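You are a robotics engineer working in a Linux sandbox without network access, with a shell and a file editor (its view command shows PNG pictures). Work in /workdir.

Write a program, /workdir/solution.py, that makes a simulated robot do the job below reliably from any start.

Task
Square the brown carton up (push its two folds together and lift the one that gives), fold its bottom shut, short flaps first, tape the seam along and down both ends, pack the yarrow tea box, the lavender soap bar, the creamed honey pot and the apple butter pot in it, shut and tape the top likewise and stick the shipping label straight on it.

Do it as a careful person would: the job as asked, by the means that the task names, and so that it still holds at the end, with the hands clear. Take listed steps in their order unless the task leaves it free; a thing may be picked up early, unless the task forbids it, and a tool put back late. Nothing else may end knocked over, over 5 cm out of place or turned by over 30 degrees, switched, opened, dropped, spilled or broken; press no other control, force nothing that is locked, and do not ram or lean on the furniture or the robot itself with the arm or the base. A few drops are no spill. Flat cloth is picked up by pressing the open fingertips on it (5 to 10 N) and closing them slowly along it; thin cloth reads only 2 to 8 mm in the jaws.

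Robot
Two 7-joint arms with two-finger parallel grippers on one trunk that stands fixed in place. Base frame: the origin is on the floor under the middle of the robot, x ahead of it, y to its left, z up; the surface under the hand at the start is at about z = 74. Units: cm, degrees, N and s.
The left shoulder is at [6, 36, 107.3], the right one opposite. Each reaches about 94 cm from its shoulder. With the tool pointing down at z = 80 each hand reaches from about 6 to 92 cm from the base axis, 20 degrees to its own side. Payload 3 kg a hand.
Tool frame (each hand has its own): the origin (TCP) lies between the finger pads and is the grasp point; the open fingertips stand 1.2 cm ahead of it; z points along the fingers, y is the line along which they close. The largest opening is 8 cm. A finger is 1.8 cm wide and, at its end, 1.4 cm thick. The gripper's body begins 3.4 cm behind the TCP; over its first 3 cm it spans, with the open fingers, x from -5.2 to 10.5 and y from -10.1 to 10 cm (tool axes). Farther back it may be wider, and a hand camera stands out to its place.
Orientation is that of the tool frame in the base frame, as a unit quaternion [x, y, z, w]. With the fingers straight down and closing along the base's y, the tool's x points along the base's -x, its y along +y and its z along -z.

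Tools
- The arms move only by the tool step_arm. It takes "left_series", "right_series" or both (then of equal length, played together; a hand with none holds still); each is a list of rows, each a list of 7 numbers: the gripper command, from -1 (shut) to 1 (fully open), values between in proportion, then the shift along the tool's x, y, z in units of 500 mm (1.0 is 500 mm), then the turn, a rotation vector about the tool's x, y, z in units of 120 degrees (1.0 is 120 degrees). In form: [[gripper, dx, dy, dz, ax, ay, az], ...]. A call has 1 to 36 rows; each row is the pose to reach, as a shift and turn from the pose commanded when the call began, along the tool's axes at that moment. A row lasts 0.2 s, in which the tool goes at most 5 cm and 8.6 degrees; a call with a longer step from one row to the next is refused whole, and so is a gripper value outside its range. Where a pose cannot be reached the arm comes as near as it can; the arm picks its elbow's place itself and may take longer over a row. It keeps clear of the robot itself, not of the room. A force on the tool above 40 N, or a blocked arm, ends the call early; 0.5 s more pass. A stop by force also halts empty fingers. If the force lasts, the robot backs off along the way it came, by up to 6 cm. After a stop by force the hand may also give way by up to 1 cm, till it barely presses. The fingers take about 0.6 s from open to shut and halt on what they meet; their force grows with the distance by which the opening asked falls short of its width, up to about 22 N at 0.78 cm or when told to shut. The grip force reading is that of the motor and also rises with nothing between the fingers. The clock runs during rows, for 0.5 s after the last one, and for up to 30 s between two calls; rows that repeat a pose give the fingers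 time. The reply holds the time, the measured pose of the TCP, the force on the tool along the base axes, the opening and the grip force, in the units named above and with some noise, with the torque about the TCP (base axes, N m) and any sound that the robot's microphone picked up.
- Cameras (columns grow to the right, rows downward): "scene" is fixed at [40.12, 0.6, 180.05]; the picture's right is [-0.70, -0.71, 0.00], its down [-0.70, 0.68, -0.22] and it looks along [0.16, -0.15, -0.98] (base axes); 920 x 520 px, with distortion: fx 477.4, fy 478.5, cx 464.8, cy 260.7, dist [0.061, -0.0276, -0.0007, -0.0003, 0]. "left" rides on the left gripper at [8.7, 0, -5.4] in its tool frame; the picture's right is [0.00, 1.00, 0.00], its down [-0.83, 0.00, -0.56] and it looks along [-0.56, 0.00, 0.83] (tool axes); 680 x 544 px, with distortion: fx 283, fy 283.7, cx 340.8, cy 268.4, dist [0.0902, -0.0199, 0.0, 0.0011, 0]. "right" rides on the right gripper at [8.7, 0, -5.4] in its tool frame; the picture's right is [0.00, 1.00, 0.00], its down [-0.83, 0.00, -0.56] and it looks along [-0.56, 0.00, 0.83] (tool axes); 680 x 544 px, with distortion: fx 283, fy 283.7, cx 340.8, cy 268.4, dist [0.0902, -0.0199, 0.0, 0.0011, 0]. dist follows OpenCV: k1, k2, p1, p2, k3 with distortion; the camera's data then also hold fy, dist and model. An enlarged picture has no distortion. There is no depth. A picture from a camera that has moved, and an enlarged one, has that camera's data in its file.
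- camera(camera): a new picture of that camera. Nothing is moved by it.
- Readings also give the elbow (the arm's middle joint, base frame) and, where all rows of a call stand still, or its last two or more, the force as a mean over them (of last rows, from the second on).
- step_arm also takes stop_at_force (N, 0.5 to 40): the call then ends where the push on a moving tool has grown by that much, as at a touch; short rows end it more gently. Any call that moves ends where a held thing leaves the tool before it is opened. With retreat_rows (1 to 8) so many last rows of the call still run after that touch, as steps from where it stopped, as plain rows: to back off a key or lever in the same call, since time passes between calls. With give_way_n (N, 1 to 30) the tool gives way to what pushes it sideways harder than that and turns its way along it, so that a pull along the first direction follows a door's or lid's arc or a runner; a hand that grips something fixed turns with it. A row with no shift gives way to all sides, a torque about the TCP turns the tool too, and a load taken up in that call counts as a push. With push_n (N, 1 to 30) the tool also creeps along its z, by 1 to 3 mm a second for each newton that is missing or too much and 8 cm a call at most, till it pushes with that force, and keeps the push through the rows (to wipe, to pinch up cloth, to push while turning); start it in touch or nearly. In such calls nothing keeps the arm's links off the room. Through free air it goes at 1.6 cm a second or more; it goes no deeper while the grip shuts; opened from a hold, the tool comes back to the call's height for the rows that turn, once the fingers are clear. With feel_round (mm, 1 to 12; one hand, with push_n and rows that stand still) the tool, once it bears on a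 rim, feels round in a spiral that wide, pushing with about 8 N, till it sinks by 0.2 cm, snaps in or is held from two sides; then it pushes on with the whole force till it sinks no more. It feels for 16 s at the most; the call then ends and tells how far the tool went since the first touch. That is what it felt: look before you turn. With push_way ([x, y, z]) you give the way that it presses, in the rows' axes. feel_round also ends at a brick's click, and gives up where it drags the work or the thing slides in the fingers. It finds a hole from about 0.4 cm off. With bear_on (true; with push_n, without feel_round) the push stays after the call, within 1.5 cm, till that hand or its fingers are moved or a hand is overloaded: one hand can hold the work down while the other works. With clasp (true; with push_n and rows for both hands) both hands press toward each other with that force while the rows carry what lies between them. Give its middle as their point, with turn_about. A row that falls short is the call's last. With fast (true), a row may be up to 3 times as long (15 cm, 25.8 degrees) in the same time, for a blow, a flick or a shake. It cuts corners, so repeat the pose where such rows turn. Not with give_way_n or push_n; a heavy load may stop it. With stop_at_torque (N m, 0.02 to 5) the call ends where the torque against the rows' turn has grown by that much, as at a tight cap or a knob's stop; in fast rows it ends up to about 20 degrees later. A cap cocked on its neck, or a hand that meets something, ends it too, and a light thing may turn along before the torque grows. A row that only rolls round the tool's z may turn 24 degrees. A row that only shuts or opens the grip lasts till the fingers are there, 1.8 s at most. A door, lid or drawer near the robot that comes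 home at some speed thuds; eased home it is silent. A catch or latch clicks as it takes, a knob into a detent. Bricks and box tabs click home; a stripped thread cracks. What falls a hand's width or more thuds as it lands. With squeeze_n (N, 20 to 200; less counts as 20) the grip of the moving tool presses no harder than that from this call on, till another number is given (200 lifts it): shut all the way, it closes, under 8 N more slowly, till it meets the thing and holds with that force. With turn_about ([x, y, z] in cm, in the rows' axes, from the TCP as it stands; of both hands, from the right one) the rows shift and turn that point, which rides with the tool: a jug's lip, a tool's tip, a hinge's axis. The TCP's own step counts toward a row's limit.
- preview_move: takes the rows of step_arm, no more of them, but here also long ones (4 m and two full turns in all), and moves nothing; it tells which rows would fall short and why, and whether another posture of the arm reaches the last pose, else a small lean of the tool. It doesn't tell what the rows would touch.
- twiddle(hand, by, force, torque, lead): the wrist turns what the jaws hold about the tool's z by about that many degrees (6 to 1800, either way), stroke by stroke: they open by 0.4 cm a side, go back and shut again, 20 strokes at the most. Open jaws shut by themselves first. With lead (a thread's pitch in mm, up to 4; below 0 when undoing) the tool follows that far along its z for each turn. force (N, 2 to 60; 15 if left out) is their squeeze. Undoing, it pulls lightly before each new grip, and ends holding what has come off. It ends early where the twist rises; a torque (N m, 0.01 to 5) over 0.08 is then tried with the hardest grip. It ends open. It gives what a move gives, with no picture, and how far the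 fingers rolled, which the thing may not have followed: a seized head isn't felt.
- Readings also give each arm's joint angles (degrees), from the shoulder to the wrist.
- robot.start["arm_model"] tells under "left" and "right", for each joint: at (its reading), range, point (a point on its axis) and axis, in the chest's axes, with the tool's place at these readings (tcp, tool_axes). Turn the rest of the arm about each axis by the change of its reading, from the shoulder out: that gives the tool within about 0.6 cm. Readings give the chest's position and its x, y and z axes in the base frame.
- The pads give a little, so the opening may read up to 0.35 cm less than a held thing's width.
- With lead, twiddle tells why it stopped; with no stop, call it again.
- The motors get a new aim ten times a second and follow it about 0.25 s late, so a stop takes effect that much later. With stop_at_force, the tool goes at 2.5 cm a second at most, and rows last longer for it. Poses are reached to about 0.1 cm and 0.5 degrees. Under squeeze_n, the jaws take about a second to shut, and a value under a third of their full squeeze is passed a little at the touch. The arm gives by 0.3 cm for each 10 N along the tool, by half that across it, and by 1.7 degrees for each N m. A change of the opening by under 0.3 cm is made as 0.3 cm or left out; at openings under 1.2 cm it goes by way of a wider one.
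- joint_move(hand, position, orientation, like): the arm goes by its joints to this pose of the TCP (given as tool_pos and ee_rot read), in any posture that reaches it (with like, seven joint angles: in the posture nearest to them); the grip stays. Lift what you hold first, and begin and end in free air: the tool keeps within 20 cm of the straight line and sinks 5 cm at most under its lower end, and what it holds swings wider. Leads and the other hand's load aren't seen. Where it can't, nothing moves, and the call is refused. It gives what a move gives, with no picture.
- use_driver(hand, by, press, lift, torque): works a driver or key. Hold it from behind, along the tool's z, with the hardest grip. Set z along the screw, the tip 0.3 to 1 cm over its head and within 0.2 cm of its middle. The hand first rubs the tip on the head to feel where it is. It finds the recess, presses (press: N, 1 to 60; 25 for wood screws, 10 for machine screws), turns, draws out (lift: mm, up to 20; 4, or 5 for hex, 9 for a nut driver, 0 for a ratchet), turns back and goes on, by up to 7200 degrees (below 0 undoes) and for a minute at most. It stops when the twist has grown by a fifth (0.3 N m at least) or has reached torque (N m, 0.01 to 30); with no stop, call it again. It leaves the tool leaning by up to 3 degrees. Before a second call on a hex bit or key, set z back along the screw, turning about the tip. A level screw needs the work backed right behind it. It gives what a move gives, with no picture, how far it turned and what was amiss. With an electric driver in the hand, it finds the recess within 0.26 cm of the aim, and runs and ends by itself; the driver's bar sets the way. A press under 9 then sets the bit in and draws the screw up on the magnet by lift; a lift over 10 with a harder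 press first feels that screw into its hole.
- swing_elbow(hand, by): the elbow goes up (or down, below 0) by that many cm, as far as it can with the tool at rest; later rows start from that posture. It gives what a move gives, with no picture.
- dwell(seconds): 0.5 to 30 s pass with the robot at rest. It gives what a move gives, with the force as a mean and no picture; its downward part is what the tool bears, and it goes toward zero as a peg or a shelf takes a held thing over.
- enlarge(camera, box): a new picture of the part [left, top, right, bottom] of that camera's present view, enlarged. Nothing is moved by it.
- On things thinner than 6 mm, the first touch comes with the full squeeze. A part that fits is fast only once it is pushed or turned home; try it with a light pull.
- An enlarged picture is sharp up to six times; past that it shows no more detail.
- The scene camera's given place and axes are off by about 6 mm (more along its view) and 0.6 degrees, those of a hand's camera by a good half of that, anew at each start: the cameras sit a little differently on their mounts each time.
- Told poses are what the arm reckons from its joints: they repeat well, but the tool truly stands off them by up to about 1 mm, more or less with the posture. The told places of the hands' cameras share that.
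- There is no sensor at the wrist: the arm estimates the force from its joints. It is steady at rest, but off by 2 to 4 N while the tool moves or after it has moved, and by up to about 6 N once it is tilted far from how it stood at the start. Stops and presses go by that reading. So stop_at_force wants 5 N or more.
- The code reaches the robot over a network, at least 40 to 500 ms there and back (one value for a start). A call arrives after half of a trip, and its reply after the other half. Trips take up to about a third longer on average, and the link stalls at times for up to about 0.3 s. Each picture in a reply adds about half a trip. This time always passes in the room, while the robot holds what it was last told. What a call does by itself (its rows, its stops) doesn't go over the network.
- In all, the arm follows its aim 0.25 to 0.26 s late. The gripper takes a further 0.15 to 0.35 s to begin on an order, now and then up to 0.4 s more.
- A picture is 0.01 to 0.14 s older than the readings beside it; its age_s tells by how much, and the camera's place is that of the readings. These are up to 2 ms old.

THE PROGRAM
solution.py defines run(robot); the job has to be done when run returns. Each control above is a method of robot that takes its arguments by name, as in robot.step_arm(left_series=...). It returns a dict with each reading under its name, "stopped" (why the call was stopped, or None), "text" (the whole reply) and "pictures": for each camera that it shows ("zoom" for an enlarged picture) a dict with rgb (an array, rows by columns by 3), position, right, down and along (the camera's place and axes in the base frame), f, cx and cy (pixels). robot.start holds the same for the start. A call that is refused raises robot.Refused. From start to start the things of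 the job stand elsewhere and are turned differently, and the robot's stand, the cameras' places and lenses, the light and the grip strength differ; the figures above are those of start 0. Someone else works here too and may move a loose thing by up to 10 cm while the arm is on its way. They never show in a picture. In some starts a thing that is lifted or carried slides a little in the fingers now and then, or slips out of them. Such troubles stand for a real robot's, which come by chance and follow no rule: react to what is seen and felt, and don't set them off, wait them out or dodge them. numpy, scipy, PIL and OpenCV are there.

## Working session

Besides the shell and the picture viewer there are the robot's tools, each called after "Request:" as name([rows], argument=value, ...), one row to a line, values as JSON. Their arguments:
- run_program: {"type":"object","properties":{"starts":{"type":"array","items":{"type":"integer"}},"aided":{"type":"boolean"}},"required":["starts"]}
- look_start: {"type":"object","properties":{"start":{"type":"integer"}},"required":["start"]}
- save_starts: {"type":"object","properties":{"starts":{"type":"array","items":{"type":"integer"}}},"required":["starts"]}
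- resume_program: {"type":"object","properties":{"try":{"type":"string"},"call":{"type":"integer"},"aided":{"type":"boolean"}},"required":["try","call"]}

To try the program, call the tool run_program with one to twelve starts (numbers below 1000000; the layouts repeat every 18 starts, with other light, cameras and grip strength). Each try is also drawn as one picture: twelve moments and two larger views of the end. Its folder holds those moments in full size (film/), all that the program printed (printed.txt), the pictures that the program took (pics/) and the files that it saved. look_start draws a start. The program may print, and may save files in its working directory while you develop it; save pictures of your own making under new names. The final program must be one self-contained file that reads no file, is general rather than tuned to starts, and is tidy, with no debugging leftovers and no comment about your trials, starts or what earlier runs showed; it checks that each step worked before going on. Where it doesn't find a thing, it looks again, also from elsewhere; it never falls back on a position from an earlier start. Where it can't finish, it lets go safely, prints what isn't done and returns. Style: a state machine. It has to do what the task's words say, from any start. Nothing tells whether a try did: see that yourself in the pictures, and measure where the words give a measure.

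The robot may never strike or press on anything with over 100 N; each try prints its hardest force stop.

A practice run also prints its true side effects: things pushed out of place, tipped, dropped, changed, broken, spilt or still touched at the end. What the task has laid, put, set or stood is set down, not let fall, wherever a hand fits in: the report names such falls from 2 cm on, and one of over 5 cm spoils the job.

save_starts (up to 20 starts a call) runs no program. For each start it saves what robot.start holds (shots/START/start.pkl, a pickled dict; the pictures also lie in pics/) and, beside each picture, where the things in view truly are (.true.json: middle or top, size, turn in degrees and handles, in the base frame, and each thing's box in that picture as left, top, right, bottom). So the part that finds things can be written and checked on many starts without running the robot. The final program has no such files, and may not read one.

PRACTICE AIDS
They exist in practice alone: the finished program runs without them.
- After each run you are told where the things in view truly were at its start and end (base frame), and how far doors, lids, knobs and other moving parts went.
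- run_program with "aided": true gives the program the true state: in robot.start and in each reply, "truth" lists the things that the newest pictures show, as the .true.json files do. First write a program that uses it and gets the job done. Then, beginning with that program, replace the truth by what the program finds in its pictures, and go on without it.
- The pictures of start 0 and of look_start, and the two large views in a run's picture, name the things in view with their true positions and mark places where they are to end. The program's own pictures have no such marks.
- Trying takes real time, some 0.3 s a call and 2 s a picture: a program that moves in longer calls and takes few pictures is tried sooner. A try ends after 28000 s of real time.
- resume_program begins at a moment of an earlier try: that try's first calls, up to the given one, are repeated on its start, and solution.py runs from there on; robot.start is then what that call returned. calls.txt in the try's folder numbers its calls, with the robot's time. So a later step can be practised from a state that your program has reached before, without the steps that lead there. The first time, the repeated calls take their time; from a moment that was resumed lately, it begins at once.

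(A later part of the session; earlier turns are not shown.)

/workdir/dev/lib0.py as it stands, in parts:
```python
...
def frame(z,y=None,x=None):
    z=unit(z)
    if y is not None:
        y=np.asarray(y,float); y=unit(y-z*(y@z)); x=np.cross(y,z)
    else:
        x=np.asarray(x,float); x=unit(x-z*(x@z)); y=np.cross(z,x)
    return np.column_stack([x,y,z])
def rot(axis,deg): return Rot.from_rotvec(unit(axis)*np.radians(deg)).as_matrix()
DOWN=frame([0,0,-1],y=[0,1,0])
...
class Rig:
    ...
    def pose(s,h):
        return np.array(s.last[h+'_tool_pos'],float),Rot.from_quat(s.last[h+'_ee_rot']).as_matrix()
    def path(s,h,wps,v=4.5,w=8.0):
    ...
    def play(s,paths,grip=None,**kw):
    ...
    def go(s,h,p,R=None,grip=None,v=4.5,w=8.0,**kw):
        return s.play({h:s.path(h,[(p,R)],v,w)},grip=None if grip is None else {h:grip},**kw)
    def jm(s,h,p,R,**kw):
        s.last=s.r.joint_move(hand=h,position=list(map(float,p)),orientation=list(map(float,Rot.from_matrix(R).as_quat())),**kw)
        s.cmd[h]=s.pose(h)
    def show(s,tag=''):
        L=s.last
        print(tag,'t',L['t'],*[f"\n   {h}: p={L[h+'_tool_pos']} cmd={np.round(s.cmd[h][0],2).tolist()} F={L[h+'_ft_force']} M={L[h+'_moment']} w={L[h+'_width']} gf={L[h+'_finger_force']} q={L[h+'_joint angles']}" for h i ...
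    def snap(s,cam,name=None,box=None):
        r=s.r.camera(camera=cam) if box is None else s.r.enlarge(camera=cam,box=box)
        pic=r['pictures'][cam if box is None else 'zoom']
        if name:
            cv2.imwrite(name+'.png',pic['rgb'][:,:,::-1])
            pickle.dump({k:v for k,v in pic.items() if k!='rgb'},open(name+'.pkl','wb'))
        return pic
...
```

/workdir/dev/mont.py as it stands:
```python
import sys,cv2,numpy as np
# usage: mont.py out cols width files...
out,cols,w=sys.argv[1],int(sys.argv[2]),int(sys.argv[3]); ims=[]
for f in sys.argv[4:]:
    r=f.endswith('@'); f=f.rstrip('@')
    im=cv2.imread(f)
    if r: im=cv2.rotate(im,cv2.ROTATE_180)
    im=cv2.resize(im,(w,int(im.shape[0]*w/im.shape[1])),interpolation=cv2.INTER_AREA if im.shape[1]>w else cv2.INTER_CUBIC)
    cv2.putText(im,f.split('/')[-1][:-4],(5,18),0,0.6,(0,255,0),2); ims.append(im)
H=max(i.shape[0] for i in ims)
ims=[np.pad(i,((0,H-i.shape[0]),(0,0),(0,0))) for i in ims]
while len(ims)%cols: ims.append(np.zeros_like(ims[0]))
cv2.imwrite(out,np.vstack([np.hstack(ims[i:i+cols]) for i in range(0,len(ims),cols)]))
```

View /workdir/dev/t.jpg

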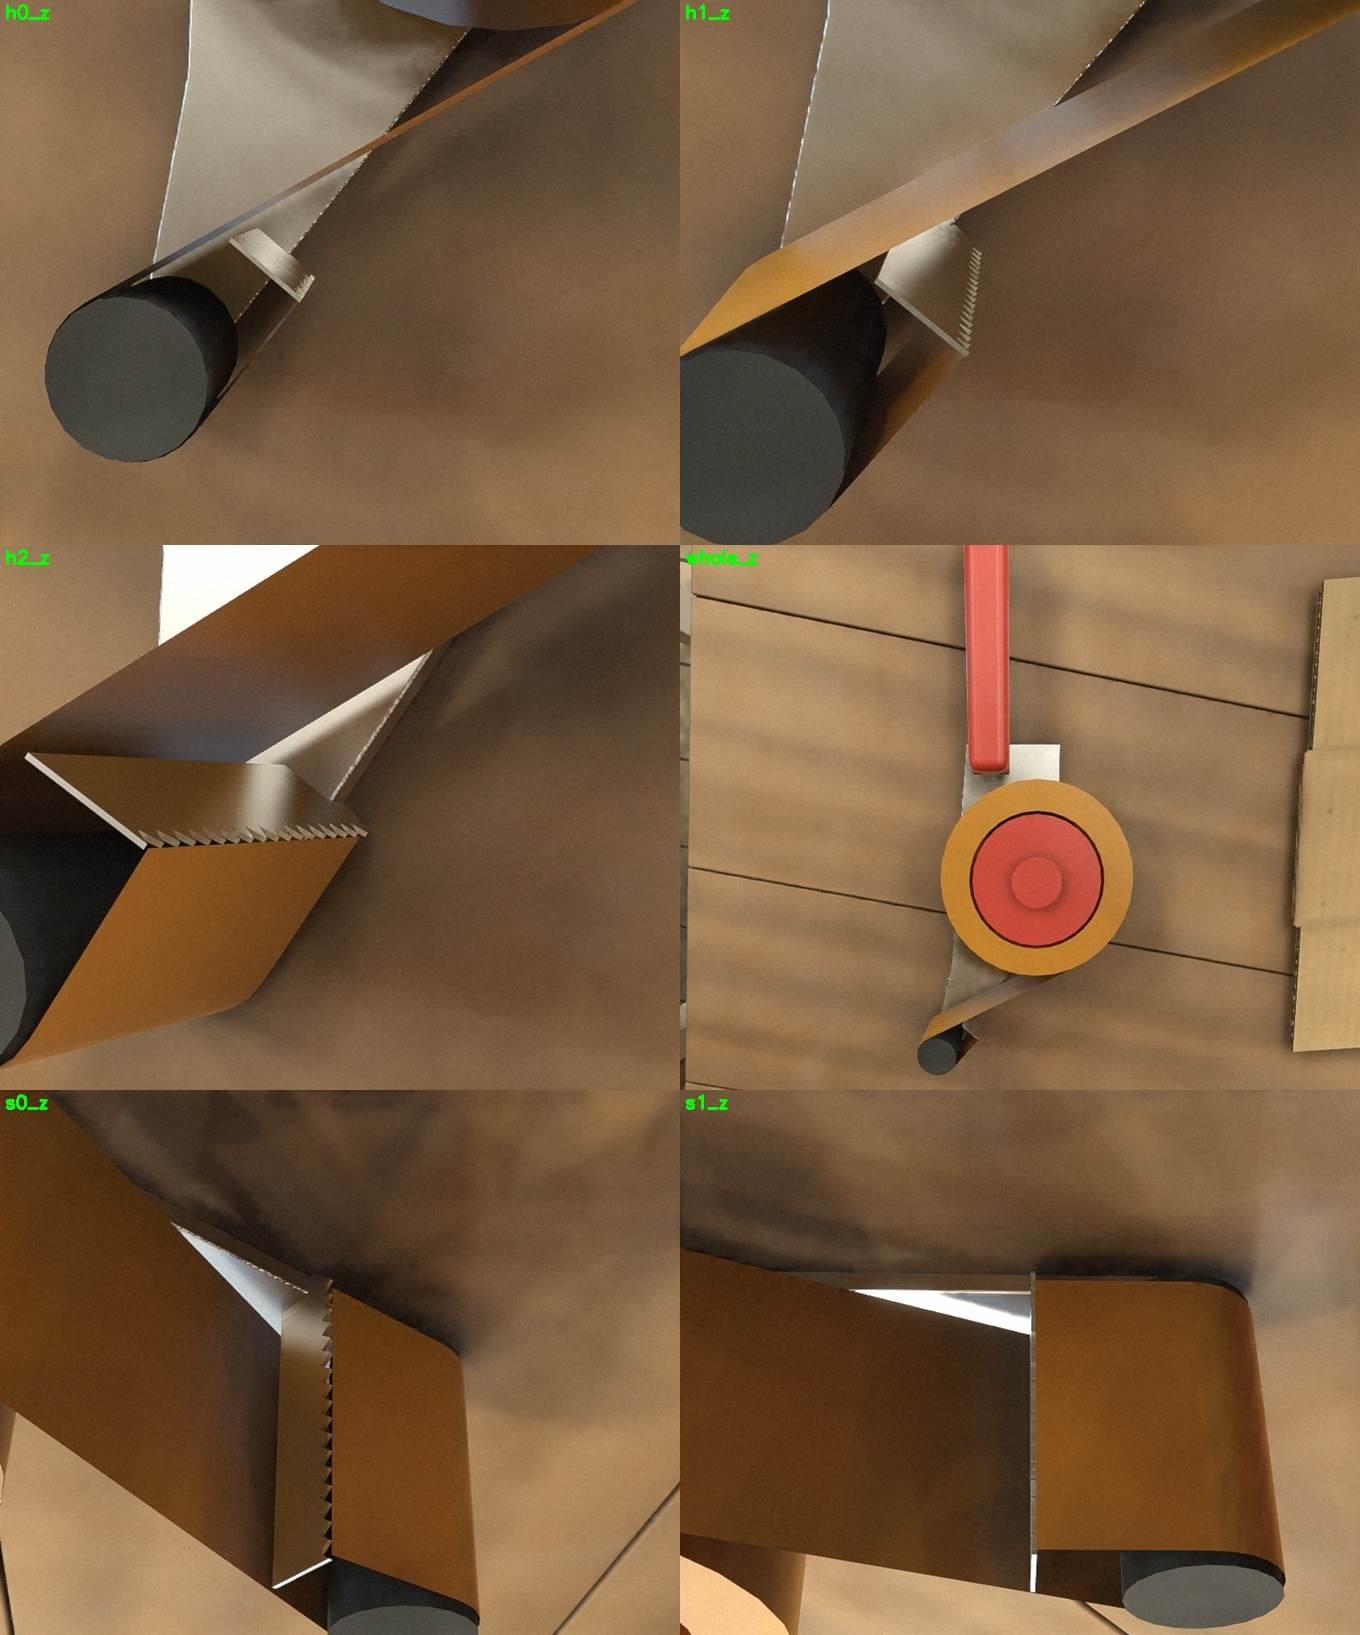

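```bash
cd /workdir; cat >> dev/lib0.py <<'EOF'
def proj(pic,P):
    d=np.asarray(P,float)-pic['position']; return np.array([pic['cx']+pic['f']*(d@pic['right'])/(d@pic['along']),pic['cy']+pic['f']*(d@pic['down'])/(d@pic['along'])])
def zoomat(g,h,P,half,name):
    pic=g.snap(h,name); u,v=proj(pic,P); H,W=pic['rgb'].shape[:2]
    u=np.clip(u,half,W-half); v=np.clip(v,half*.8,H-half*.8)
    g.snap(h,name+'_z',box=[int(u-half),int(v-half*.8),int(u+half),int(v+half*.8)])
def truth(g): return {t['name']:t for t in g.last.get('truth',[])}
def angles(g):
    return ' '.join(f"{n.replace('brown carton ','').replace(' flap','').replace('bottom','B').replace('top','T').replace(' ','')}={t['now']:.0f}" for n,t in sorted(truth(g).items()) if 'now' in t)
EOF
cat > solution.py <<'EOF'
import sys; sys.path.insert(0,'/workdir/dev')
from lib0 import *
def run(robot):
    g=Rig(robot); T={}
    R=DOWN@rot([0,1,0],20)
    for i,(pl,pr) in enumerate([([58,16,112],[58,-52,112]),([50,30,112],[58,-24,112])]):
        g.play({'left':g.path('left',[(pl,R)]),'right':g.path('right',[(pr,R)])})
        for h in('left','right'):
            if i==1 and h=='left': continue
            g.snap(h,f'{h}{i}')
        g.go('right',pr,R); T.update(truth(g))
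    json.dump(T,open('truth.json','w'))
EOF
```

```text
(no output)
```

Request:
run_program(starts=[0,1,2,3,4,5], aided=true)

```text
start 0: the program ran to its end; ended at 11 s after 7 calls; force stops 0; side effects: none; picture: runs/008_start0/film.png
truly, at the start (base frame, cm): brown carton middle [56.9, -22.1, 74.2], turned -96.0 degrees; yarrow tea box middle [64.2, -1.1, 75.8], turned -124.0 degrees; brown carton inside top [52.4, -21.6, 82.8], turned -96.0 degrees; lavender soap bar middle [62.2, 12.0, 75.3], turned -72.0 degrees; creamed honey pot middle [52.8, 21.2, 76.0], turned 30.0 degrees; apple butter pot middle [45.0, -3.5, 76.0], turned 113.0 degrees; shipping label middle [77.0, 5.0, 81.5], turned -57.0 degrees; brown carton front bottom flap middle [47.5, -21.1, 74.2], turned to 0.0 degrees (shut 90.0, open 0.0); brown carton left bottom flap middle [48.3, -17.6, 74.9], turned to 0.0 degrees (shut 90.0, open 0.0); brown carton back bottom flap middle [45.7, -38.0, 75.2], turned to 0.0 degrees (shut 90.0, open 0.0); brown carton left wall middle [57.3, -18.6, 74.9], turned to 2.0 degrees (shut 90.0, open 0.0); brown carton back wall middle [55.0, -39.0, 75.2], turned to 178.0 degrees (shut 90.0, open 0.0); label feeder middle [79.2, 6.4, 77.7], turned -57.0 degrees; brown carton left top flap middle [66.2, -19.6, 74.9], turned to 0.0 degrees (shut 90.0, open 0.0); brown carton front top flap middle [66.2, -23.2, 74.2], turned to 0.0 degrees (shut 90.0, open 0.0); brown carton back top flap middle [64.3, -40.0, 75.2], turned to 0.0 degrees (shut 90.0, open 0.0)
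truly, at the end (base frame, cm): brown carton middle [56.9, -22.1, 74.2], turned -96.0 degrees; yarrow tea box middle [64.2, -1.1, 75.8], turned -124.0 degrees; brown carton inside top [52.4, -21.6, 82.8], turned -96.0 degrees; lavender soap bar middle [62.2, 12.0, 75.3], turned -72.0 degrees; creamed honey pot middle [52.8, 21.2, 76.0], turned 30.0 degrees; apple butter pot middle [45.0, -3.5, 76.0], turned 113.0 degrees; shipping label middle [77.0, 5.0, 81.5], turned -57.0 degrees; brown carton left wall middle [57.3, -18.6, 74.9], turned to 2.0 degrees (shut 90.0, open 0.0); brown carton left top flap middle [66.2, -19.6, 74.9], turned to 0.0 degrees (shut 90.0, open 0.0); brown carton front top flap middle [66.2, -23.2, 74.2], turned to 0.0 degrees (shut 90.0, open 0.0); brown carton left bottom flap middle [48.3, -17.6, 74.9], turned to 0.0 degrees (shut 90.0, open 0.0); brown carton front bottom flap middle [47.5, -21.1, 74.2], turned to 0.0 degrees (shut 90.0, open 0.0); brown carton back wall middle [55.0, -39.0, 75.2], turned to 178.0 degrees (shut 90.0, open 0.0); brown carton back top flap middle [64.3, -40.0, 75.2], turned to 0.0 degrees (shut 90.0, open 0.0); brown carton back bottom flap middle [45.7, -38.0, 75.2], turned to 0.0 degrees (shut 90.0, open 0.0); carton leaflet middle [91.2, -30.1, 87.3], turned -98.0 degrees
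truly, parts that move: brown carton front bottom flap turns from 90 (shut) to 0 (open) degrees: 0 at the start, 0 to 0 on the way, 0 at the end; brown carton left bottom flap turns from 90 (shut) to 0 (open) degrees: 0 at the start, 0 to 0 on the way, 0 at the end; brown carton back bottom flap turns from 90 (shut) to 0 (open) degrees: 0 at the start, 0 to 0 on the way, 0 at the end; brown carton left wall turns from 90 (shut) to 0 (open) degrees: 2 at the start, 2 to 2 on the way, 2 at the end; brown carton back wall turns from 90 (shut) to 0 (open) degrees: 178 at the start, 178 to 178 on the way, 178 at the end; brown carton left top flap turns from 90 (shut) to 0 (open) degrees: 0 at the start, 0 to 0 on the way, 0 at the end; brown carton front top flap turns from 90 (shut) to 0 (open) degrees: 0 at the start, 0 to 0 on the way, 0 at the end; brown carton back top flap turns from 90 (shut) to 0 (open) degrees: 0 at the start, 0 to 0 on the way, 0 at the end

start 1: the program ran to its end; ended at 7 s after 7 calls; force stops 0; side effects: none; picture: runs/008_start1/film.png
truly, at the start (base frame, cm): brown carton middle [51.5, -18.8, 74.2], turned -82.0 degrees; yarrow tea box middle [70.3, -6.6, 75.8], turned 137.0 degrees; brown carton inside top [47.1, -19.4, 82.8], turned -82.0 degrees; lavender soap bar middle [57.5, 16.4, 75.3], turned -48.0 degrees; creamed honey pot middle [46.9, 6.4, 76.0], turned -151.0 degrees; apple butter pot middle [44.4, 19.4, 76.0], turned -18.0 degrees; shipping label middle [74.9, 18.7, 81.5], turned -59.0 degrees; label feeder middle [77.1, 20.0, 77.7], turned -59.0 degrees; brown carton left bottom flap middle [42.1, -16.6, 74.9], turned to 0.0 degrees (shut 90.0, open 0.0); brown carton front bottom flap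 middle [42.2, -20.2, 74.2], turned to 0.0 degrees (shut 90.0, open 0.0); brown carton left wall middle [51.0, -15.3, 74.9], turned to 2.0 degrees (shut 90.0, open 0.0); brown carton back bottom flap middle [44.7, -37.0, 75.2], turned to 0.0 degrees (shut 90.0, open 0.0); brown carton back wall middle [54.0, -35.6, 75.2], turned to 178.0 degrees (shut 90.0, open 0.0); brown carton left top flap middle [59.9, -14.0, 74.9], turned to 0.0 degrees (shut 90.0, open 0.0); brown carton front top flap middle [60.8, -17.4, 74.2], turned to 0.0 degrees (shut 90.0, open 0.0); jar of damsons middle [97.0, 17.0, 82.2], turned -95.0 degrees
truly, at the end (base frame, cm): brown carton middle [51.5, -18.8, 74.2], turned -82.0 degrees; yarrow tea box middle [70.3, -6.6, 75.8], turned 137.0 degrees; brown carton inside top [47.1, -19.4, 82.8], turned -82.0 degrees; lavender soap bar middle [57.5, 16.4, 75.3], turned -48.0 degrees; creamed honey pot middle [46.9, 6.4, 76.0], turned -151.0 degrees; apple butter pot middle [44.4, 19.4, 76.0], turned -18.0 degrees; shipping label middle [74.9, 18.7, 81.5], turned -59.0 degrees; brown carton front top flap middle [60.8, -17.4, 74.2], turned to 0.0 degrees (shut 90.0, open 0.0); brown carton left top flap middle [59.9, -14.0, 74.9], turned to 0.0 degrees (shut 90.0, open 0.0); brown carton back top flap middle [63.3, -34.2, 75.2], turned to 0.0 degrees (shut 90.0, open 0.0); brown carton left wall middle [51.0, -15.3, 74.9], turned to 2.0 degrees (shut 90.0, open 0.0); brown carton back wall middle [54.0, -35.6, 75.2], turned to 178.0 degrees (shut 90.0, open 0.0); brown carton left bottom flap middle [42.1, -16.6, 74.9], turned to 0.0 degrees (shut 90.0, open 0.0); brown carton front bottom flap middle [42.2, -20.2, 74.2], turned to 0.0 degrees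 (shut 90.0, open 0.0); brown carton back bottom flap middle [44.7, -37.0, 75.2], turned to 0.0 degrees (shut 90.0, open 0.0); carton leaflet middle [91.0, -26.4, 87.3], turned -93.0 degrees
truly, parts that move: brown carton left bottom flap turns from 90 (shut) to 0 (open) degrees: 0 at the start, 0 to 0 on the way, 0 at the end; brown carton front bottom flap turns from 90 (shut) to 0 (open) degrees: 0 at the start, 0 to 0 on the way, 0 at the end; brown carton left wall turns from 90 (shut) to 0 (open) degrees: 2 at the start, 2 to 2 on the way, 2 at the end; brown carton back bottom flap turns from 90 (shut) to 0 (open) degrees: 0 at the start, 0 to 0 on the way, 0 at the end; brown carton back wall turns from 90 (shut) to 0 (open) degrees: 178 at the start, 178 to 178 on the way, 178 at the end; brown carton left top flap turns from 90 (shut) to 0 (open) degrees: 0 at the start, 0 to 0 on the way, 0 at the end; brown carton front top flap turns from 90 (shut) to 0 (open) degrees: 0 at the start, 0 to 0 on the way, 0 at the end; brown carton back top flap turns from 90 (shut) to 0 (open) degrees: 0 at the start, 0 to 0 on the way, 0 at the end

start 2: the program ran to its end; ended at 6 s after 7 calls; force stops 0; side effects: none; picture: runs/008_start2/film.png
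truly, at the start (base frame, cm): brown carton middle [55.7, -20.6, 74.2], turned -87.0 degrees; yarrow tea box middle [55.1, 5.5, 75.8], turned 154.0 degrees; brown carton inside top [51.3, -20.8, 82.8], turned -87.0 degrees; lavender soap bar middle [75.3, -8.5, 75.3], turned -45.0 degrees; creamed honey pot middle [45.3, 19.0, 76.0], turned 99.0 degrees; apple butter pot middle [54.7, 24.6, 76.0], turned 169.0 degrees; shipping label middle [74.2, 11.6, 81.5], turned -92.0 degrees; label feeder middle [76.8, 11.5, 77.7], turned -92.0 degrees; brown carton left bottom flap middle [46.5, -17.6, 74.9], turned to 0.0 degrees (shut 90.0, open 0.0); brown carton front bottom flap middle [46.3, -21.1, 74.2], turned to 0.0 degrees (shut 90.0, open 0.0); brown carton back bottom flap middle [47.3, -38.1, 75.2], turned to 0.0 degrees (shut 90.0, open 0.0); brown carton left wall middle [55.5, -17.1, 74.9], turned to 2.0 degrees (shut 90.0, open 0.0); brown carton back wall middle [56.7, -37.6, 75.2], turned to 178.0 degrees (shut 90.0, open 0.0); brown carton left top flap middle [64.5, -16.6, 74.9], turned to 0.0 degrees (shut 90.0, open 0.0); brown carton front top flap middle [65.1, -20.1, 74.2], turned to 0.0 degrees (shut 90.0, open 0.0); brown carton back top flap middle [66.0, -37.0, 75.2], turned to 0.0 degrees (shut 90.0, open 0.0)
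truly, at the end (base frame, cm): brown carton middle [55.7, -20.6, 74.2], turned -87.0 degrees; yarrow tea box middle [55.1, 5.5, 75.8], turned 154.0 degrees; brown carton inside top [51.3, -20.8, 82.8], turned -87.0 degrees; lavender soap bar middle [75.3, -8.5, 75.3], turned -45.0 degrees; creamed honey pot middle [45.3, 19.0, 76.0], turned 99.0 degrees; apple butter pot middle [54.7, 24.6, 76.0], turned 169.0 degrees; shipping label middle [74.2, 11.6, 81.5], turned -92.0 degrees; brown carton left wall middle [55.5, -17.1, 74.9], turned to 2.0 degrees (shut 90.0, open 0.0); brown carton left top flap middle [64.5, -16.6, 74.9], turned to 0.0 degrees (shut 90.0, open 0.0); brown carton front top flap middle [65.1, -20.1, 74.2], turned to 0.0 degrees (shut 90.0, open 0.0); brown carton back wall middle [56.7, -37.6, 75.2], turned to 178.0 degrees (shut 90.0, open 0.0); brown carton left bottom flap middle [46.5, -17.6, 74.9], turned to 0.0 degrees (shut 90.0, open 0.0); brown carton front bottom flap middle [46.3, -21.1, 74.2], turned to 0.0 degrees (shut 90.0, open 0.0); brown carton back top flap middle [66.0, -37.0, 75.2], turned to 0.0 degrees (shut 90.0, open 0.0); brown carton back bottom flap middle [47.3, -38.1, 75.2], turned to 0.0 degrees (shut 90.0, open 0.0)
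truly, parts that move: brown carton left bottom flap turns from 90 (shut) to 0 (open) degrees: 0 at the start, 0 to 0 on the way, 0 at the end; brown carton front bottom flap turns from 90 (shut) to 0 (open) degrees: 0 at the start, 0 to 0 on the way, 0 at the end; brown carton back bottom flap turns from 90 (shut) to 0 (open) degrees: 0 at the start, 0 to 0 on the way, 0 at the end; brown carton left wall turns from 90 (shut) to 0 (open) degrees: 2 at the start, 2 to 2 on the way, 2 at the end; brown carton back wall turns from 90 (shut) to 0 (open) degrees: 178 at the start, 178 to 178 on the way, 178 at the end; brown carton left top flap turns from 90 (shut) to 0 (open) degrees: 0 at the start, 0 to 0 on the way, 0 at the end; brown carton front top flap turns from 90 (shut) to 0 (open) degrees: 0 at the start, 0 to 0 on the way, 0 at the end; brown carton back top flap turns from 90 (shut) to 0 (open) degrees: 0 at the start, 0 to 0 on the way, 0 at the end

start 3: the program ran to its end; ended at 7 s after 7 calls; force stops 0; side effects: none; picture: runs/008_start3/film.png
truly, at the start (base frame, cm): brown carton middle [56.2, -19.3, 74.2], turned -70.0 degrees; yarrow tea box middle [56.1, -0.1, 75.8], turned 16.0 degrees; brown carton inside top [52.0, -20.9, 82.8], turned -70.0 degrees; lavender soap bar middle [63.9, 24.2, 75.3], turned 140.0 degrees; creamed honey pot middle [46.1, 2.4, 76.0], turned 88.0 degrees; apple butter pot middle [48.6, 22.9, 76.0], turned -52.0 degrees; shipping label middle [70.0, 5.0, 81.5], turned -64.0 degrees; brown carton left bottom flap middle [46.5, -19.2, 74.9], turned to 0.0 degrees (shut 90.0, open 0.0); brown carton front bottom flap middle [47.4, -22.6, 74.2], turned to 0.0 degrees (shut 90.0,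 open 0.0); brown carton left wall middle [54.9, -16.0, 74.9], turned to 2.0 degrees (shut 90.0, open 0.0); brown carton back bottom flap middle [53.3, -38.5, 75.2], turned to 0.0 degrees (shut 90.0, open 0.0); label feeder middle [72.3, 6.2, 77.7], turned -64.0 degrees; brown carton back wall middle [62.1, -35.3, 75.2], turned to 178.0 degrees (shut 90.0, open 0.0); brown carton left top flap middle [63.4, -12.9, 74.9], turned to 0.0 degrees (shut 90.0, open 0.0); brown carton front top flap middle [65.0, -16.1, 74.2], turned to 0.0 degrees (shut 90.0, open 0.0); brown carton back top flap middle [70.9, -32.0, 75.2], turned to 0.0 degrees (shut 90.0, open 0.0)
truly, at the end (base frame, cm): brown carton middle [56.2, -19.3, 74.2], turned -70.0 degrees; yarrow tea box middle [56.1, -0.1, 75.8], turned 16.0 degrees; brown carton inside top [52.0, -20.9, 82.8], turned -70.0 degrees; lavender soap bar middle [63.9, 24.2, 75.3], turned 140.0 degrees; creamed honey pot middle [46.1, 2.4, 76.0], turned 88.0 degrees; apple butter pot middle [48.6, 22.9, 76.0], turned -52.0 degrees; shipping label middle [70.0, 5.0, 81.5], turned -64.0 degrees; brown carton left wall middle [54.9, -16.0, 74.9], turned to 2.0 degrees (shut 90.0, open 0.0); brown carton back wall middle [62.1, -35.3, 75.2], turned to 178.0 degrees (shut 90.0, open 0.0); brown carton left top flap middle [63.4, -12.9, 74.9], turned to 0.0 degrees (shut 90.0, open 0.0); brown carton left bottom flap middle [46.5, -19.2, 74.9], turned to 0.0 degrees (shut 90.0, open 0.0); brown carton front top flap middle [65.0, -16.1, 74.2], turned to 0.0 degrees (shut 90.0, open 0.0); brown carton front bottom flap middle [47.4, -22.6, 74.2], turned to 0.0 degrees (shut 90.0, open 0.0); brown carton back top flap middle [70.9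, -32.0, 75.2], turned to 0.0 degrees (shut 90.0, open 0.0); brown carton back bottom flap middle [53.3, -38.5, 75.2], turned to 0.0 degrees (shut 90.0, open 0.0)
truly, parts that move: brown carton left bottom flap turns from 90 (shut) to 0 (open) degrees: 0 at the start, 0 to 0 on the way, 0 at the end; brown carton front bottom flap turns from 90 (shut) to 0 (open) degrees: 0 at the start, 0 to 0 on the way, 0 at the end; brown carton left wall turns from 90 (shut) to 0 (open) degrees: 2 at the start, 2 to 2 on the way, 2 at the end; brown carton back bottom flap turns from 90 (shut) to 0 (open) degrees: 0 at the start, 0 to 0 on the way, 0 at the end; brown carton back wall turns from 90 (shut) to 0 (open) degrees: 178 at the start, 178 to 178 on the way, 178 at the end; brown carton left top flap turns from 90 (shut) to 0 (open) degrees: 0 at the start, 0 to 0 on the way, 0 at the end; brown carton front top flap turns from 90 (shut) to 0 (open) degrees: 0 at the start, 0 to 0 on the way, 0 at the end; brown carton back top flap turns from 90 (shut) to 0 (open) degrees: 0 at the start, 0 to 0 on the way, 0 at the end

start 4: the program ran to its end; ended at 9 s after 7 calls; force stops 0; side effects: none; picture: runs/008_start4/film.png
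truly, at the start (base frame, cm): brown carton middle [51.6, -9.9, 74.2], turned -91.0 degrees; yarrow tea box middle [56.6, 12.9, 75.8], turned -37.0 degrees; brown carton inside top [47.1, -9.8, 82.8], turned -91.0 degrees; lavender soap bar middle [57.4, 29.9, 75.3], turned -162.0 degrees; creamed honey pot middle [68.4, 10.5, 76.0], turned -148.0 degrees; apple butter pot middle [43.2, 13.6, 76.0], turned -96.0 degrees; shipping label middle [72.2, 26.2, 81.5], turned -112.0 degrees; brown carton back wall middle [51.1, -26.8, 75.2], turned to 178.0 degrees (shut 90.0, open 0.0); brown carton back top flap middle [60.5, -27.1, 75.2], turned to 0.0 degrees (shut 90.0, open 0.0); brown carton right wall middle [51.0, -30.4, 74.5], turned to 2.0 degrees (shut 90.0, open 0.0); brown carton right top flap middle [60.0, -30.6, 74.5], turned to -0.0 degrees (shut 90.0, open 0.0); label feeder middle [74.6, 25.2, 77.7], turned -112.0 degrees; brown carton back bottom flap middle [41.7, -26.6, 75.2], turned to 0.0 degrees (shut 90.0, open 0.0); brown carton right bottom flap middle [42.1, -30.1, 74.5], turned to -0.0 degrees (shut 90.0, open 0.0); brown carton front top flap middle [60.9, -10.1, 74.2], turned to 0.0 degrees (shut 90.0, open 0.0); brown carton left wall middle [51.6, -6.4, 74.9], turned to 2.0 degrees (shut 90.0, open 0.0)
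truly, at the end (base frame, cm): brown carton middle [51.6, -9.9, 74.2], turned -91.0 degrees; yarrow tea box middle [56.6, 12.9, 75.8], turned -37.0 degrees; brown carton inside top [47.1, -9.8, 82.8], turned -91.0 degrees; lavender soap bar middle [57.4, 29.9, 75.3], turned -162.0 degrees; creamed honey pot middle [68.4, 10.5, 76.0], turned -148.0 degrees; apple butter pot middle [43.2, 13.6, 76.0], turned -96.0 degrees; shipping label middle [72.2, 26.2, 81.5], turned -112.0 degrees; brown carton back top flap middle [60.5, -27.1, 75.2], turned to 0.0 degrees (shut 90.0, open 0.0); brown carton back wall middle [51.1, -26.8, 75.2], turned to 178.0 degrees (shut 90.0, open 0.0); carton leaflet middle [82.0, -25.4, 87.3], turned -105.0 degrees; brown carton right top flap middle [60.0, -30.6, 74.5], turned to -0.0 degrees (shut 90.0, open 0.0); brown carton right wall middle [51.0, -30.4, 74.5], turned to 2.0 degrees (shut 90.0, open 0.0); brown carton back bottom flap middle [41.7, -26.6, 75.2], turned to 0.0 degrees (shut 90.0, open 0.0); brown carton front top flap middle [60.9, -10.1, 74.2], turned to 0.0 degrees (shut 90.0, open 0.0); brown carton left top flap middle [60.6, -6.6, 74.9], turned to 0.0 degrees (shut 90.0, open 0.0); brown carton right bottom flap middle [42.1, -30.1, 74.5], turned to -0.0 degrees (shut 90.0, open 0.0)
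truly, parts that move: brown carton back wall turns from 90 (shut) to 0 (open) degrees: 178 at the start, 178 to 178 on the way, 178 at the end; brown carton back top flap turns from 90 (shut) to 0 (open) degrees: 0 at the start, 0 to 0 on the way, 0 at the end; brown carton right wall turns from 90 (shut) to 0 (open) degrees: 2 at the start, 2 to 2 on the way, 2 at the end; brown carton right top flap turns from 90 (shut) to 0 (open) degrees: -0 at the start, -0 to -0 on the way, -0 at the end; brown carton back bottom flap turns from 90 (shut) to 0 (open) degrees: 0 at the start, 0 to 0 on the way, 0 at the end; brown carton right bottom flap turns from 90 (shut) to 0 (open) degrees: -0 at the start, -0 to -0 on the way, -0 at the end; brown carton front top flap turns from 90 (shut) to 0 (open) degrees: 0 at the start, 0 to 0 on the way, 0 at the end; brown carton left wall turns from 90 (shut) to 0 (open) degrees: 2 at the start, 2 to 2 on the way, 2 at the end

start 5: the program ran to its end; ended at 9 s after 7 calls; force stops 0; side effects: none; picture: runs/008_start5/film.png
truly, at the start (base frame, cm): brown carton middle [71.5, -13.3, 74.2], turned -92.0 degrees; yarrow tea box middle [65.4, 6.7, 75.8], turned -138.0 degrees; brown carton inside top [67.0, -13.1, 82.8], turned -92.0 degrees; lavender soap bar middle [77.8, 8.4, 75.3], turned 158.0 degrees; creamed honey pot middle [59.5, 16.3, 76.0], turned 4.0 degrees; apple butter pot middle [67.4, 19.2, 76.0], turned -19.0 degrees; shipping label middle [89.0, 8.6, 81.5], turned -98.0 degrees; brown carton back bottom flap middle [61.4, -29.9, 75.2], turned to 0.0 degrees (shut 90.0, open 0.0); brown carton front bottom flap middle [62.1, -12.9, 74.2], turned to 0.0 degrees (shut 90.0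, open 0.0); brown carton left bottom flap middle [62.7, -9.4, 74.9], turned to 0.0 degrees (shut 90.0, open 0.0); brown carton back wall middle [70.8, -30.3, 75.2], turned to 178.0 degrees (shut 90.0, open 0.0); brown carton left wall middle [71.6, -9.8, 74.9], turned to 2.0 degrees (shut 90.0, open 0.0); label feeder middle [91.6, 8.2, 77.7], turned -98.0 degrees; brown carton back top flap middle [80.2, -30.7, 75.2], turned to 0.0 degrees (shut 90.0, open 0.0); brown carton front top flap middle [80.9, -13.7, 74.2], turned to 0.0 degrees (shut 90.0, open 0.0); brown carton left top flap middle [80.6, -10.2, 74.9], turned to 0.0 degrees (shut 90.0, open 0.0)
truly, at the end (base frame, cm): brown carton middle [71.5, -13.3, 74.2], turned -92.0 degrees; yarrow tea box middle [65.4, 6.7, 75.8], turned -138.0 degrees; brown carton inside top [67.0, -13.1, 82.8], turned -92.0 degrees; lavender soap bar middle [77.8, 8.4, 75.3], turned 158.0 degrees; creamed honey pot middle [59.5, 16.3, 76.0], turned 4.0 degrees; apple butter pot middle [67.4, 19.2, 76.0], turned -19.0 degrees; shipping label middle [89.0, 8.6, 81.5], turned -98.0 degrees; brown carton back bottom flap middle [61.4, -29.9, 75.2], turned to 0.0 degrees (shut 90.0, open 0.0); brown carton back wall middle [70.8, -30.3, 75.2], turned to 178.0 degrees (shut 90.0, open 0.0); brown carton front bottom flap middle [62.1, -12.9, 74.2], turned to 0.0 degrees (shut 90.0, open 0.0); brown carton left bottom flap middle [62.7, -9.4, 74.9], turned to 0.0 degrees (shut 90.0, open 0.0); brown carton left wall middle [71.6, -9.8, 74.9], turned to 2.0 degrees (shut 90.0, open 0.0); brown carton back top flap middle [80.2, -30.7, 75.2], turned to 0.0 degrees (shut 90.0, open 0.0)
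truly, parts that move: brown carton back bottom flap turns from 90 (shut) to 0 (open) degrees: 0 at the start, 0 to 0 on the way, 0 at the end; brown carton front bottom flap turns from 90 (shut) to 0 (open) degrees: 0 at the start, 0 to 0 on the way, 0 at the end; brown carton left bottom flap turns from 90 (shut) to 0 (open) degrees: 0 at the start, 0 to 0 on the way, 0 at the end; brown carton back wall turns from 90 (shut) to 0 (open) degrees: 178 at the start, 178 to 178 on the way, 178 at the end; brown carton left wall turns from 90 (shut) to 0 (open) degrees: 2 at the start, 2 to 2 on the way, 2 at the end; brown carton back top flap turns from 90 (shut) to 0 (open) degrees: 0 at the start, 0 to 0 on the way, 0 at the end; brown carton front top flap turns from 90 (shut) to 0 (open) degrees: 0 at the start, 0 to 0 on the way, 0 at the end; brown carton left top flap turns from 90 (shut) to 0 (open) degrees: 0 at the start, 0 to 0 on the way, 0 at the end
```

```bash
cd /workdir/runs; python3 ../dev/mont.py /workdir/dev/t.jpg 3 560 008_start0/left0.png@ 008_start0/right1.png@ 008_start0/right0.png@ 008_start3/left0.png@ 008_start3/right1.png@ 008_start3/right0.png@ 008_start5/left0.png@ 008_start5/right1.png@ 008_start5/right0.png@; for i in 0 1 2 3 4 5; do python3 -c "
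import json
T=json.load(open('008_start$i/truth.json'))
print($i,[(n,t['centre'],t['yaw']) for n,t in T.items() if 'gun' in n or 'leaf' in n or 'jar' in n])"; done
```

```text
0 [('red tape gun', [60.4, -69.6, 76.9], 10.0), ('carton leaflet', [91.2, -30.1, 87.3], -98.0)]
1 [('red tape gun', [60.4, -59.6, 76.9], 10.0), ('carton leaflet', [91.0, -26.4, 87.3], -93.0)]
2 [('red tape gun', [60.4, -69.6, 76.9], 10.0)]
3 [('red tape gun', [60.4, -64.6, 76.9], 10.0)]
4 [('red tape gun', [60.4, -59.6, 76.9], 10.0), ('carton leaflet', [82.0, -25.4, 87.3], -105.0)]
5 [('red tape gun', [75.4, -64.6, 76.9], 10.0)]
```

View /workdir/dev/t.jpg

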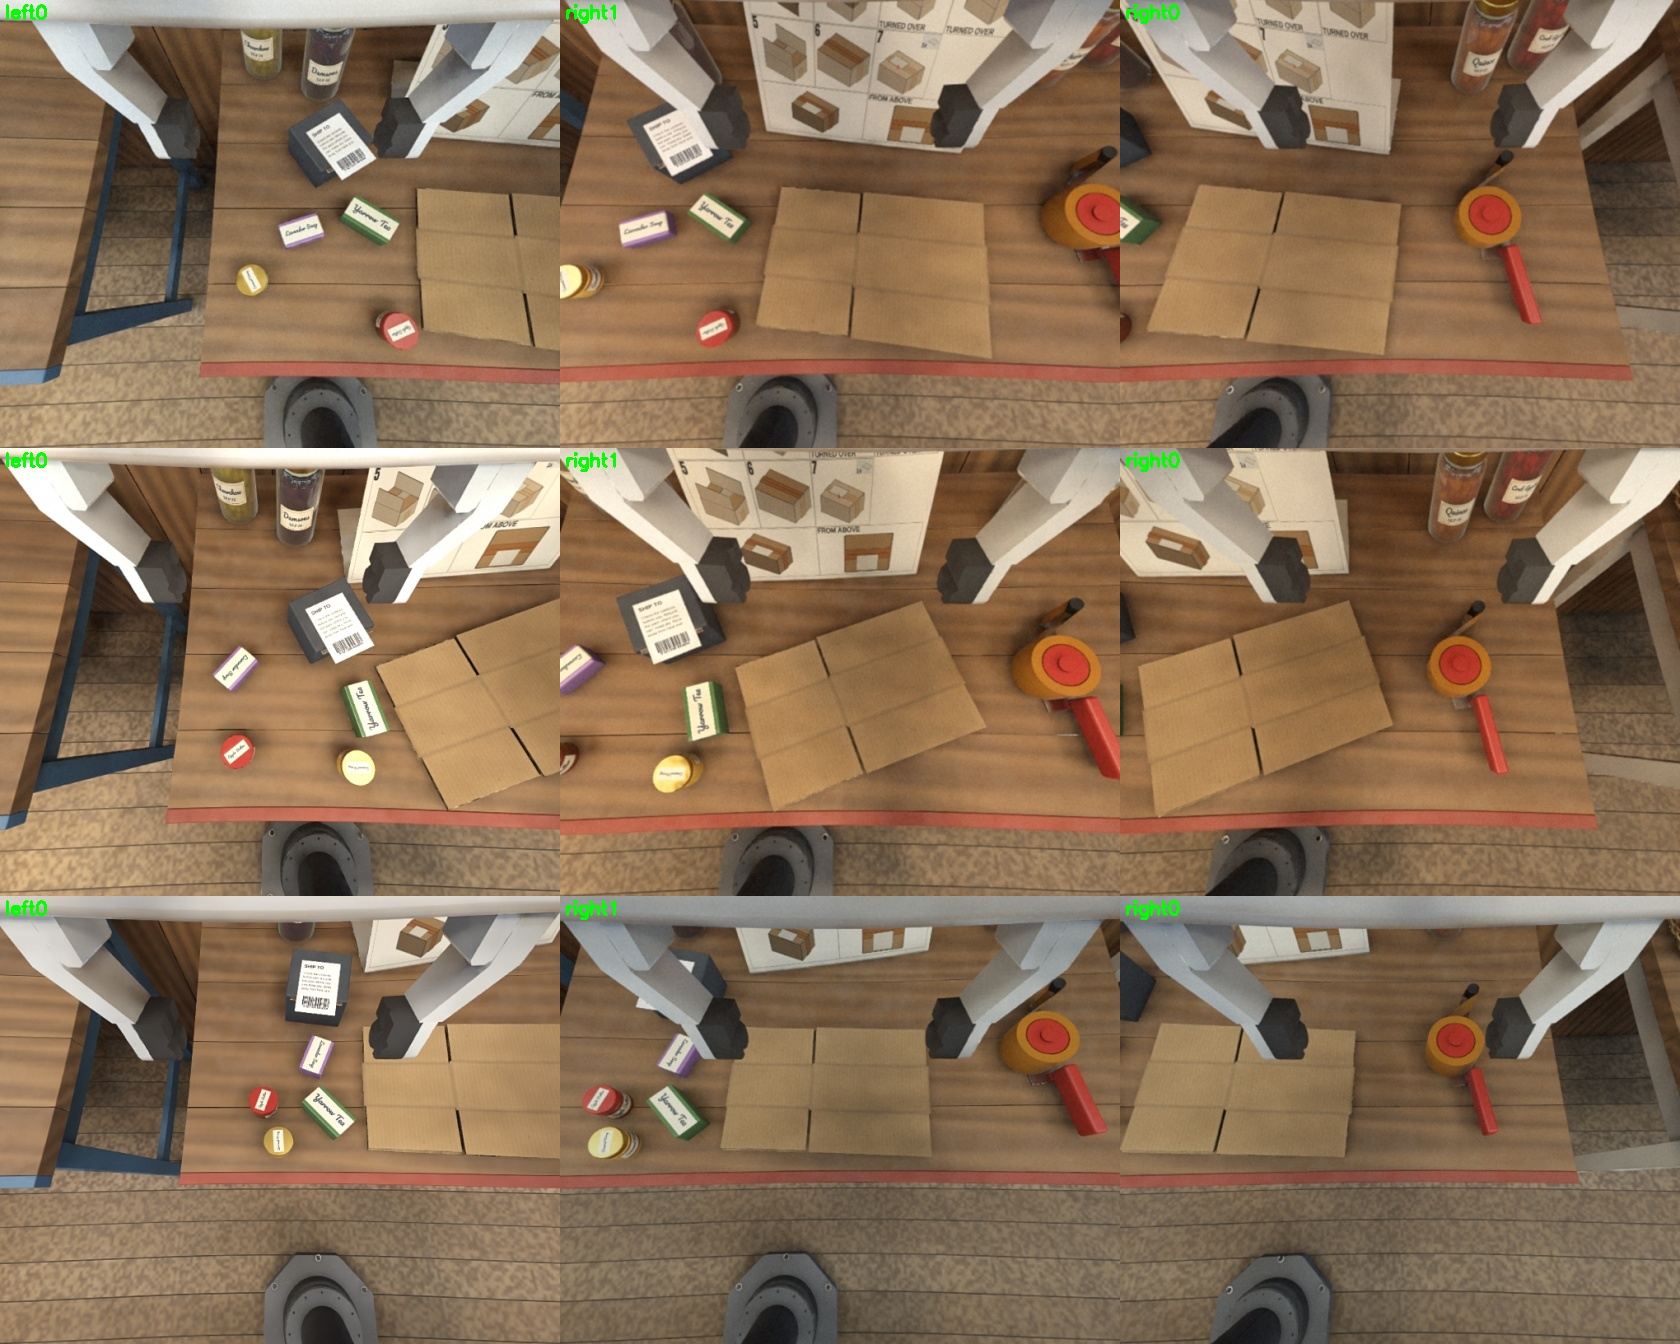

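```bash
cd /workdir
cat > solution.py <<'EOF'
import sys; sys.path.insert(0,'/workdir/dev')
from lib0 import *
Z=np.array([0,0,1.])
def run(robot):
    g=Rig(robot); T=truth(g); c=np.array(T['brown carton']['centre']); yaw=T['brown carton']['yaw']
    e=rot(Z,yaw)@[1,0,0]; f=np.cross(Z,e); c[2]=74
    A=c-12*e; B=c+12*e; C=c+29*e
    RL=frame(-Z,x=-e); RR=rot(f,12)@frame(-Z,y=-e)
    print('inner finger up?',RR[:,1])
    if RR[2,1]<0: RR=rot(f,-12)@frame(-Z,y=-e)
    pad=np.array([0,-4.0,0.3]); low=(RR@[0,-5.4,1.2])[2]
    pl=A-1.5*e+Z*1.4
    pr=C+1.0*e-RR@pad; pr[2]=74.2-low
    g.play({'left':g.path('left',[(pl+Z*12,RL)]),'right':g.path('right',[(pr+Z*12,RR)])},grip={'left':0.3})
    g.play({'left':g.path('left',[(pl,RL)],v=2),'right':g.path('right',[(pr,RR)],v=2)}); g.show('down'); g.snap('scene','s0'); g.snap('right','r0')
    g.go('right',pr-2.2*e,RR,v=0.2,stop_at_force=6); g.show('touch'); print(angles(g),truth(g)['brown carton'])
    p0=g.pose('right')[0]
    def arc(t): return p0+17*(np.cos(np.radians(t))-np.cos(np.radians(2)))*e+17*(np.sin(np.radians(t))-np.sin(np.radians(2)))*Z+(0.35*np.sin(np.radians(t))-0.1)*e
    t0=2
    for t1 in (10,20,30,40,50):
        g.play({'right':[(arc(t),RR) for t in np.linspace(t0,t1,6)[1:]]+[(arc(t1),RR)]*2}); t0=t1
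        print(t1,'FL',g.last['left_ft_force'],'FR',g.last['right_ft_force'],angles(g),truth(g)['brown carton']['centre'],truth(g)['brown carton']['tilt'])
    g.snap('scene','s1'); g.snap('right','r1'); g.snap('left','l1')
    g.go('right',arc(50)+e*12+Z*3,RR,v=1); print(angles(g))
    robot.dwell(seconds=5); g.go('right',g.cmd['right'][0]+Z*5); print(angles(g)); g.snap('scene','s2')
EOF
```

```text
(no output)
```

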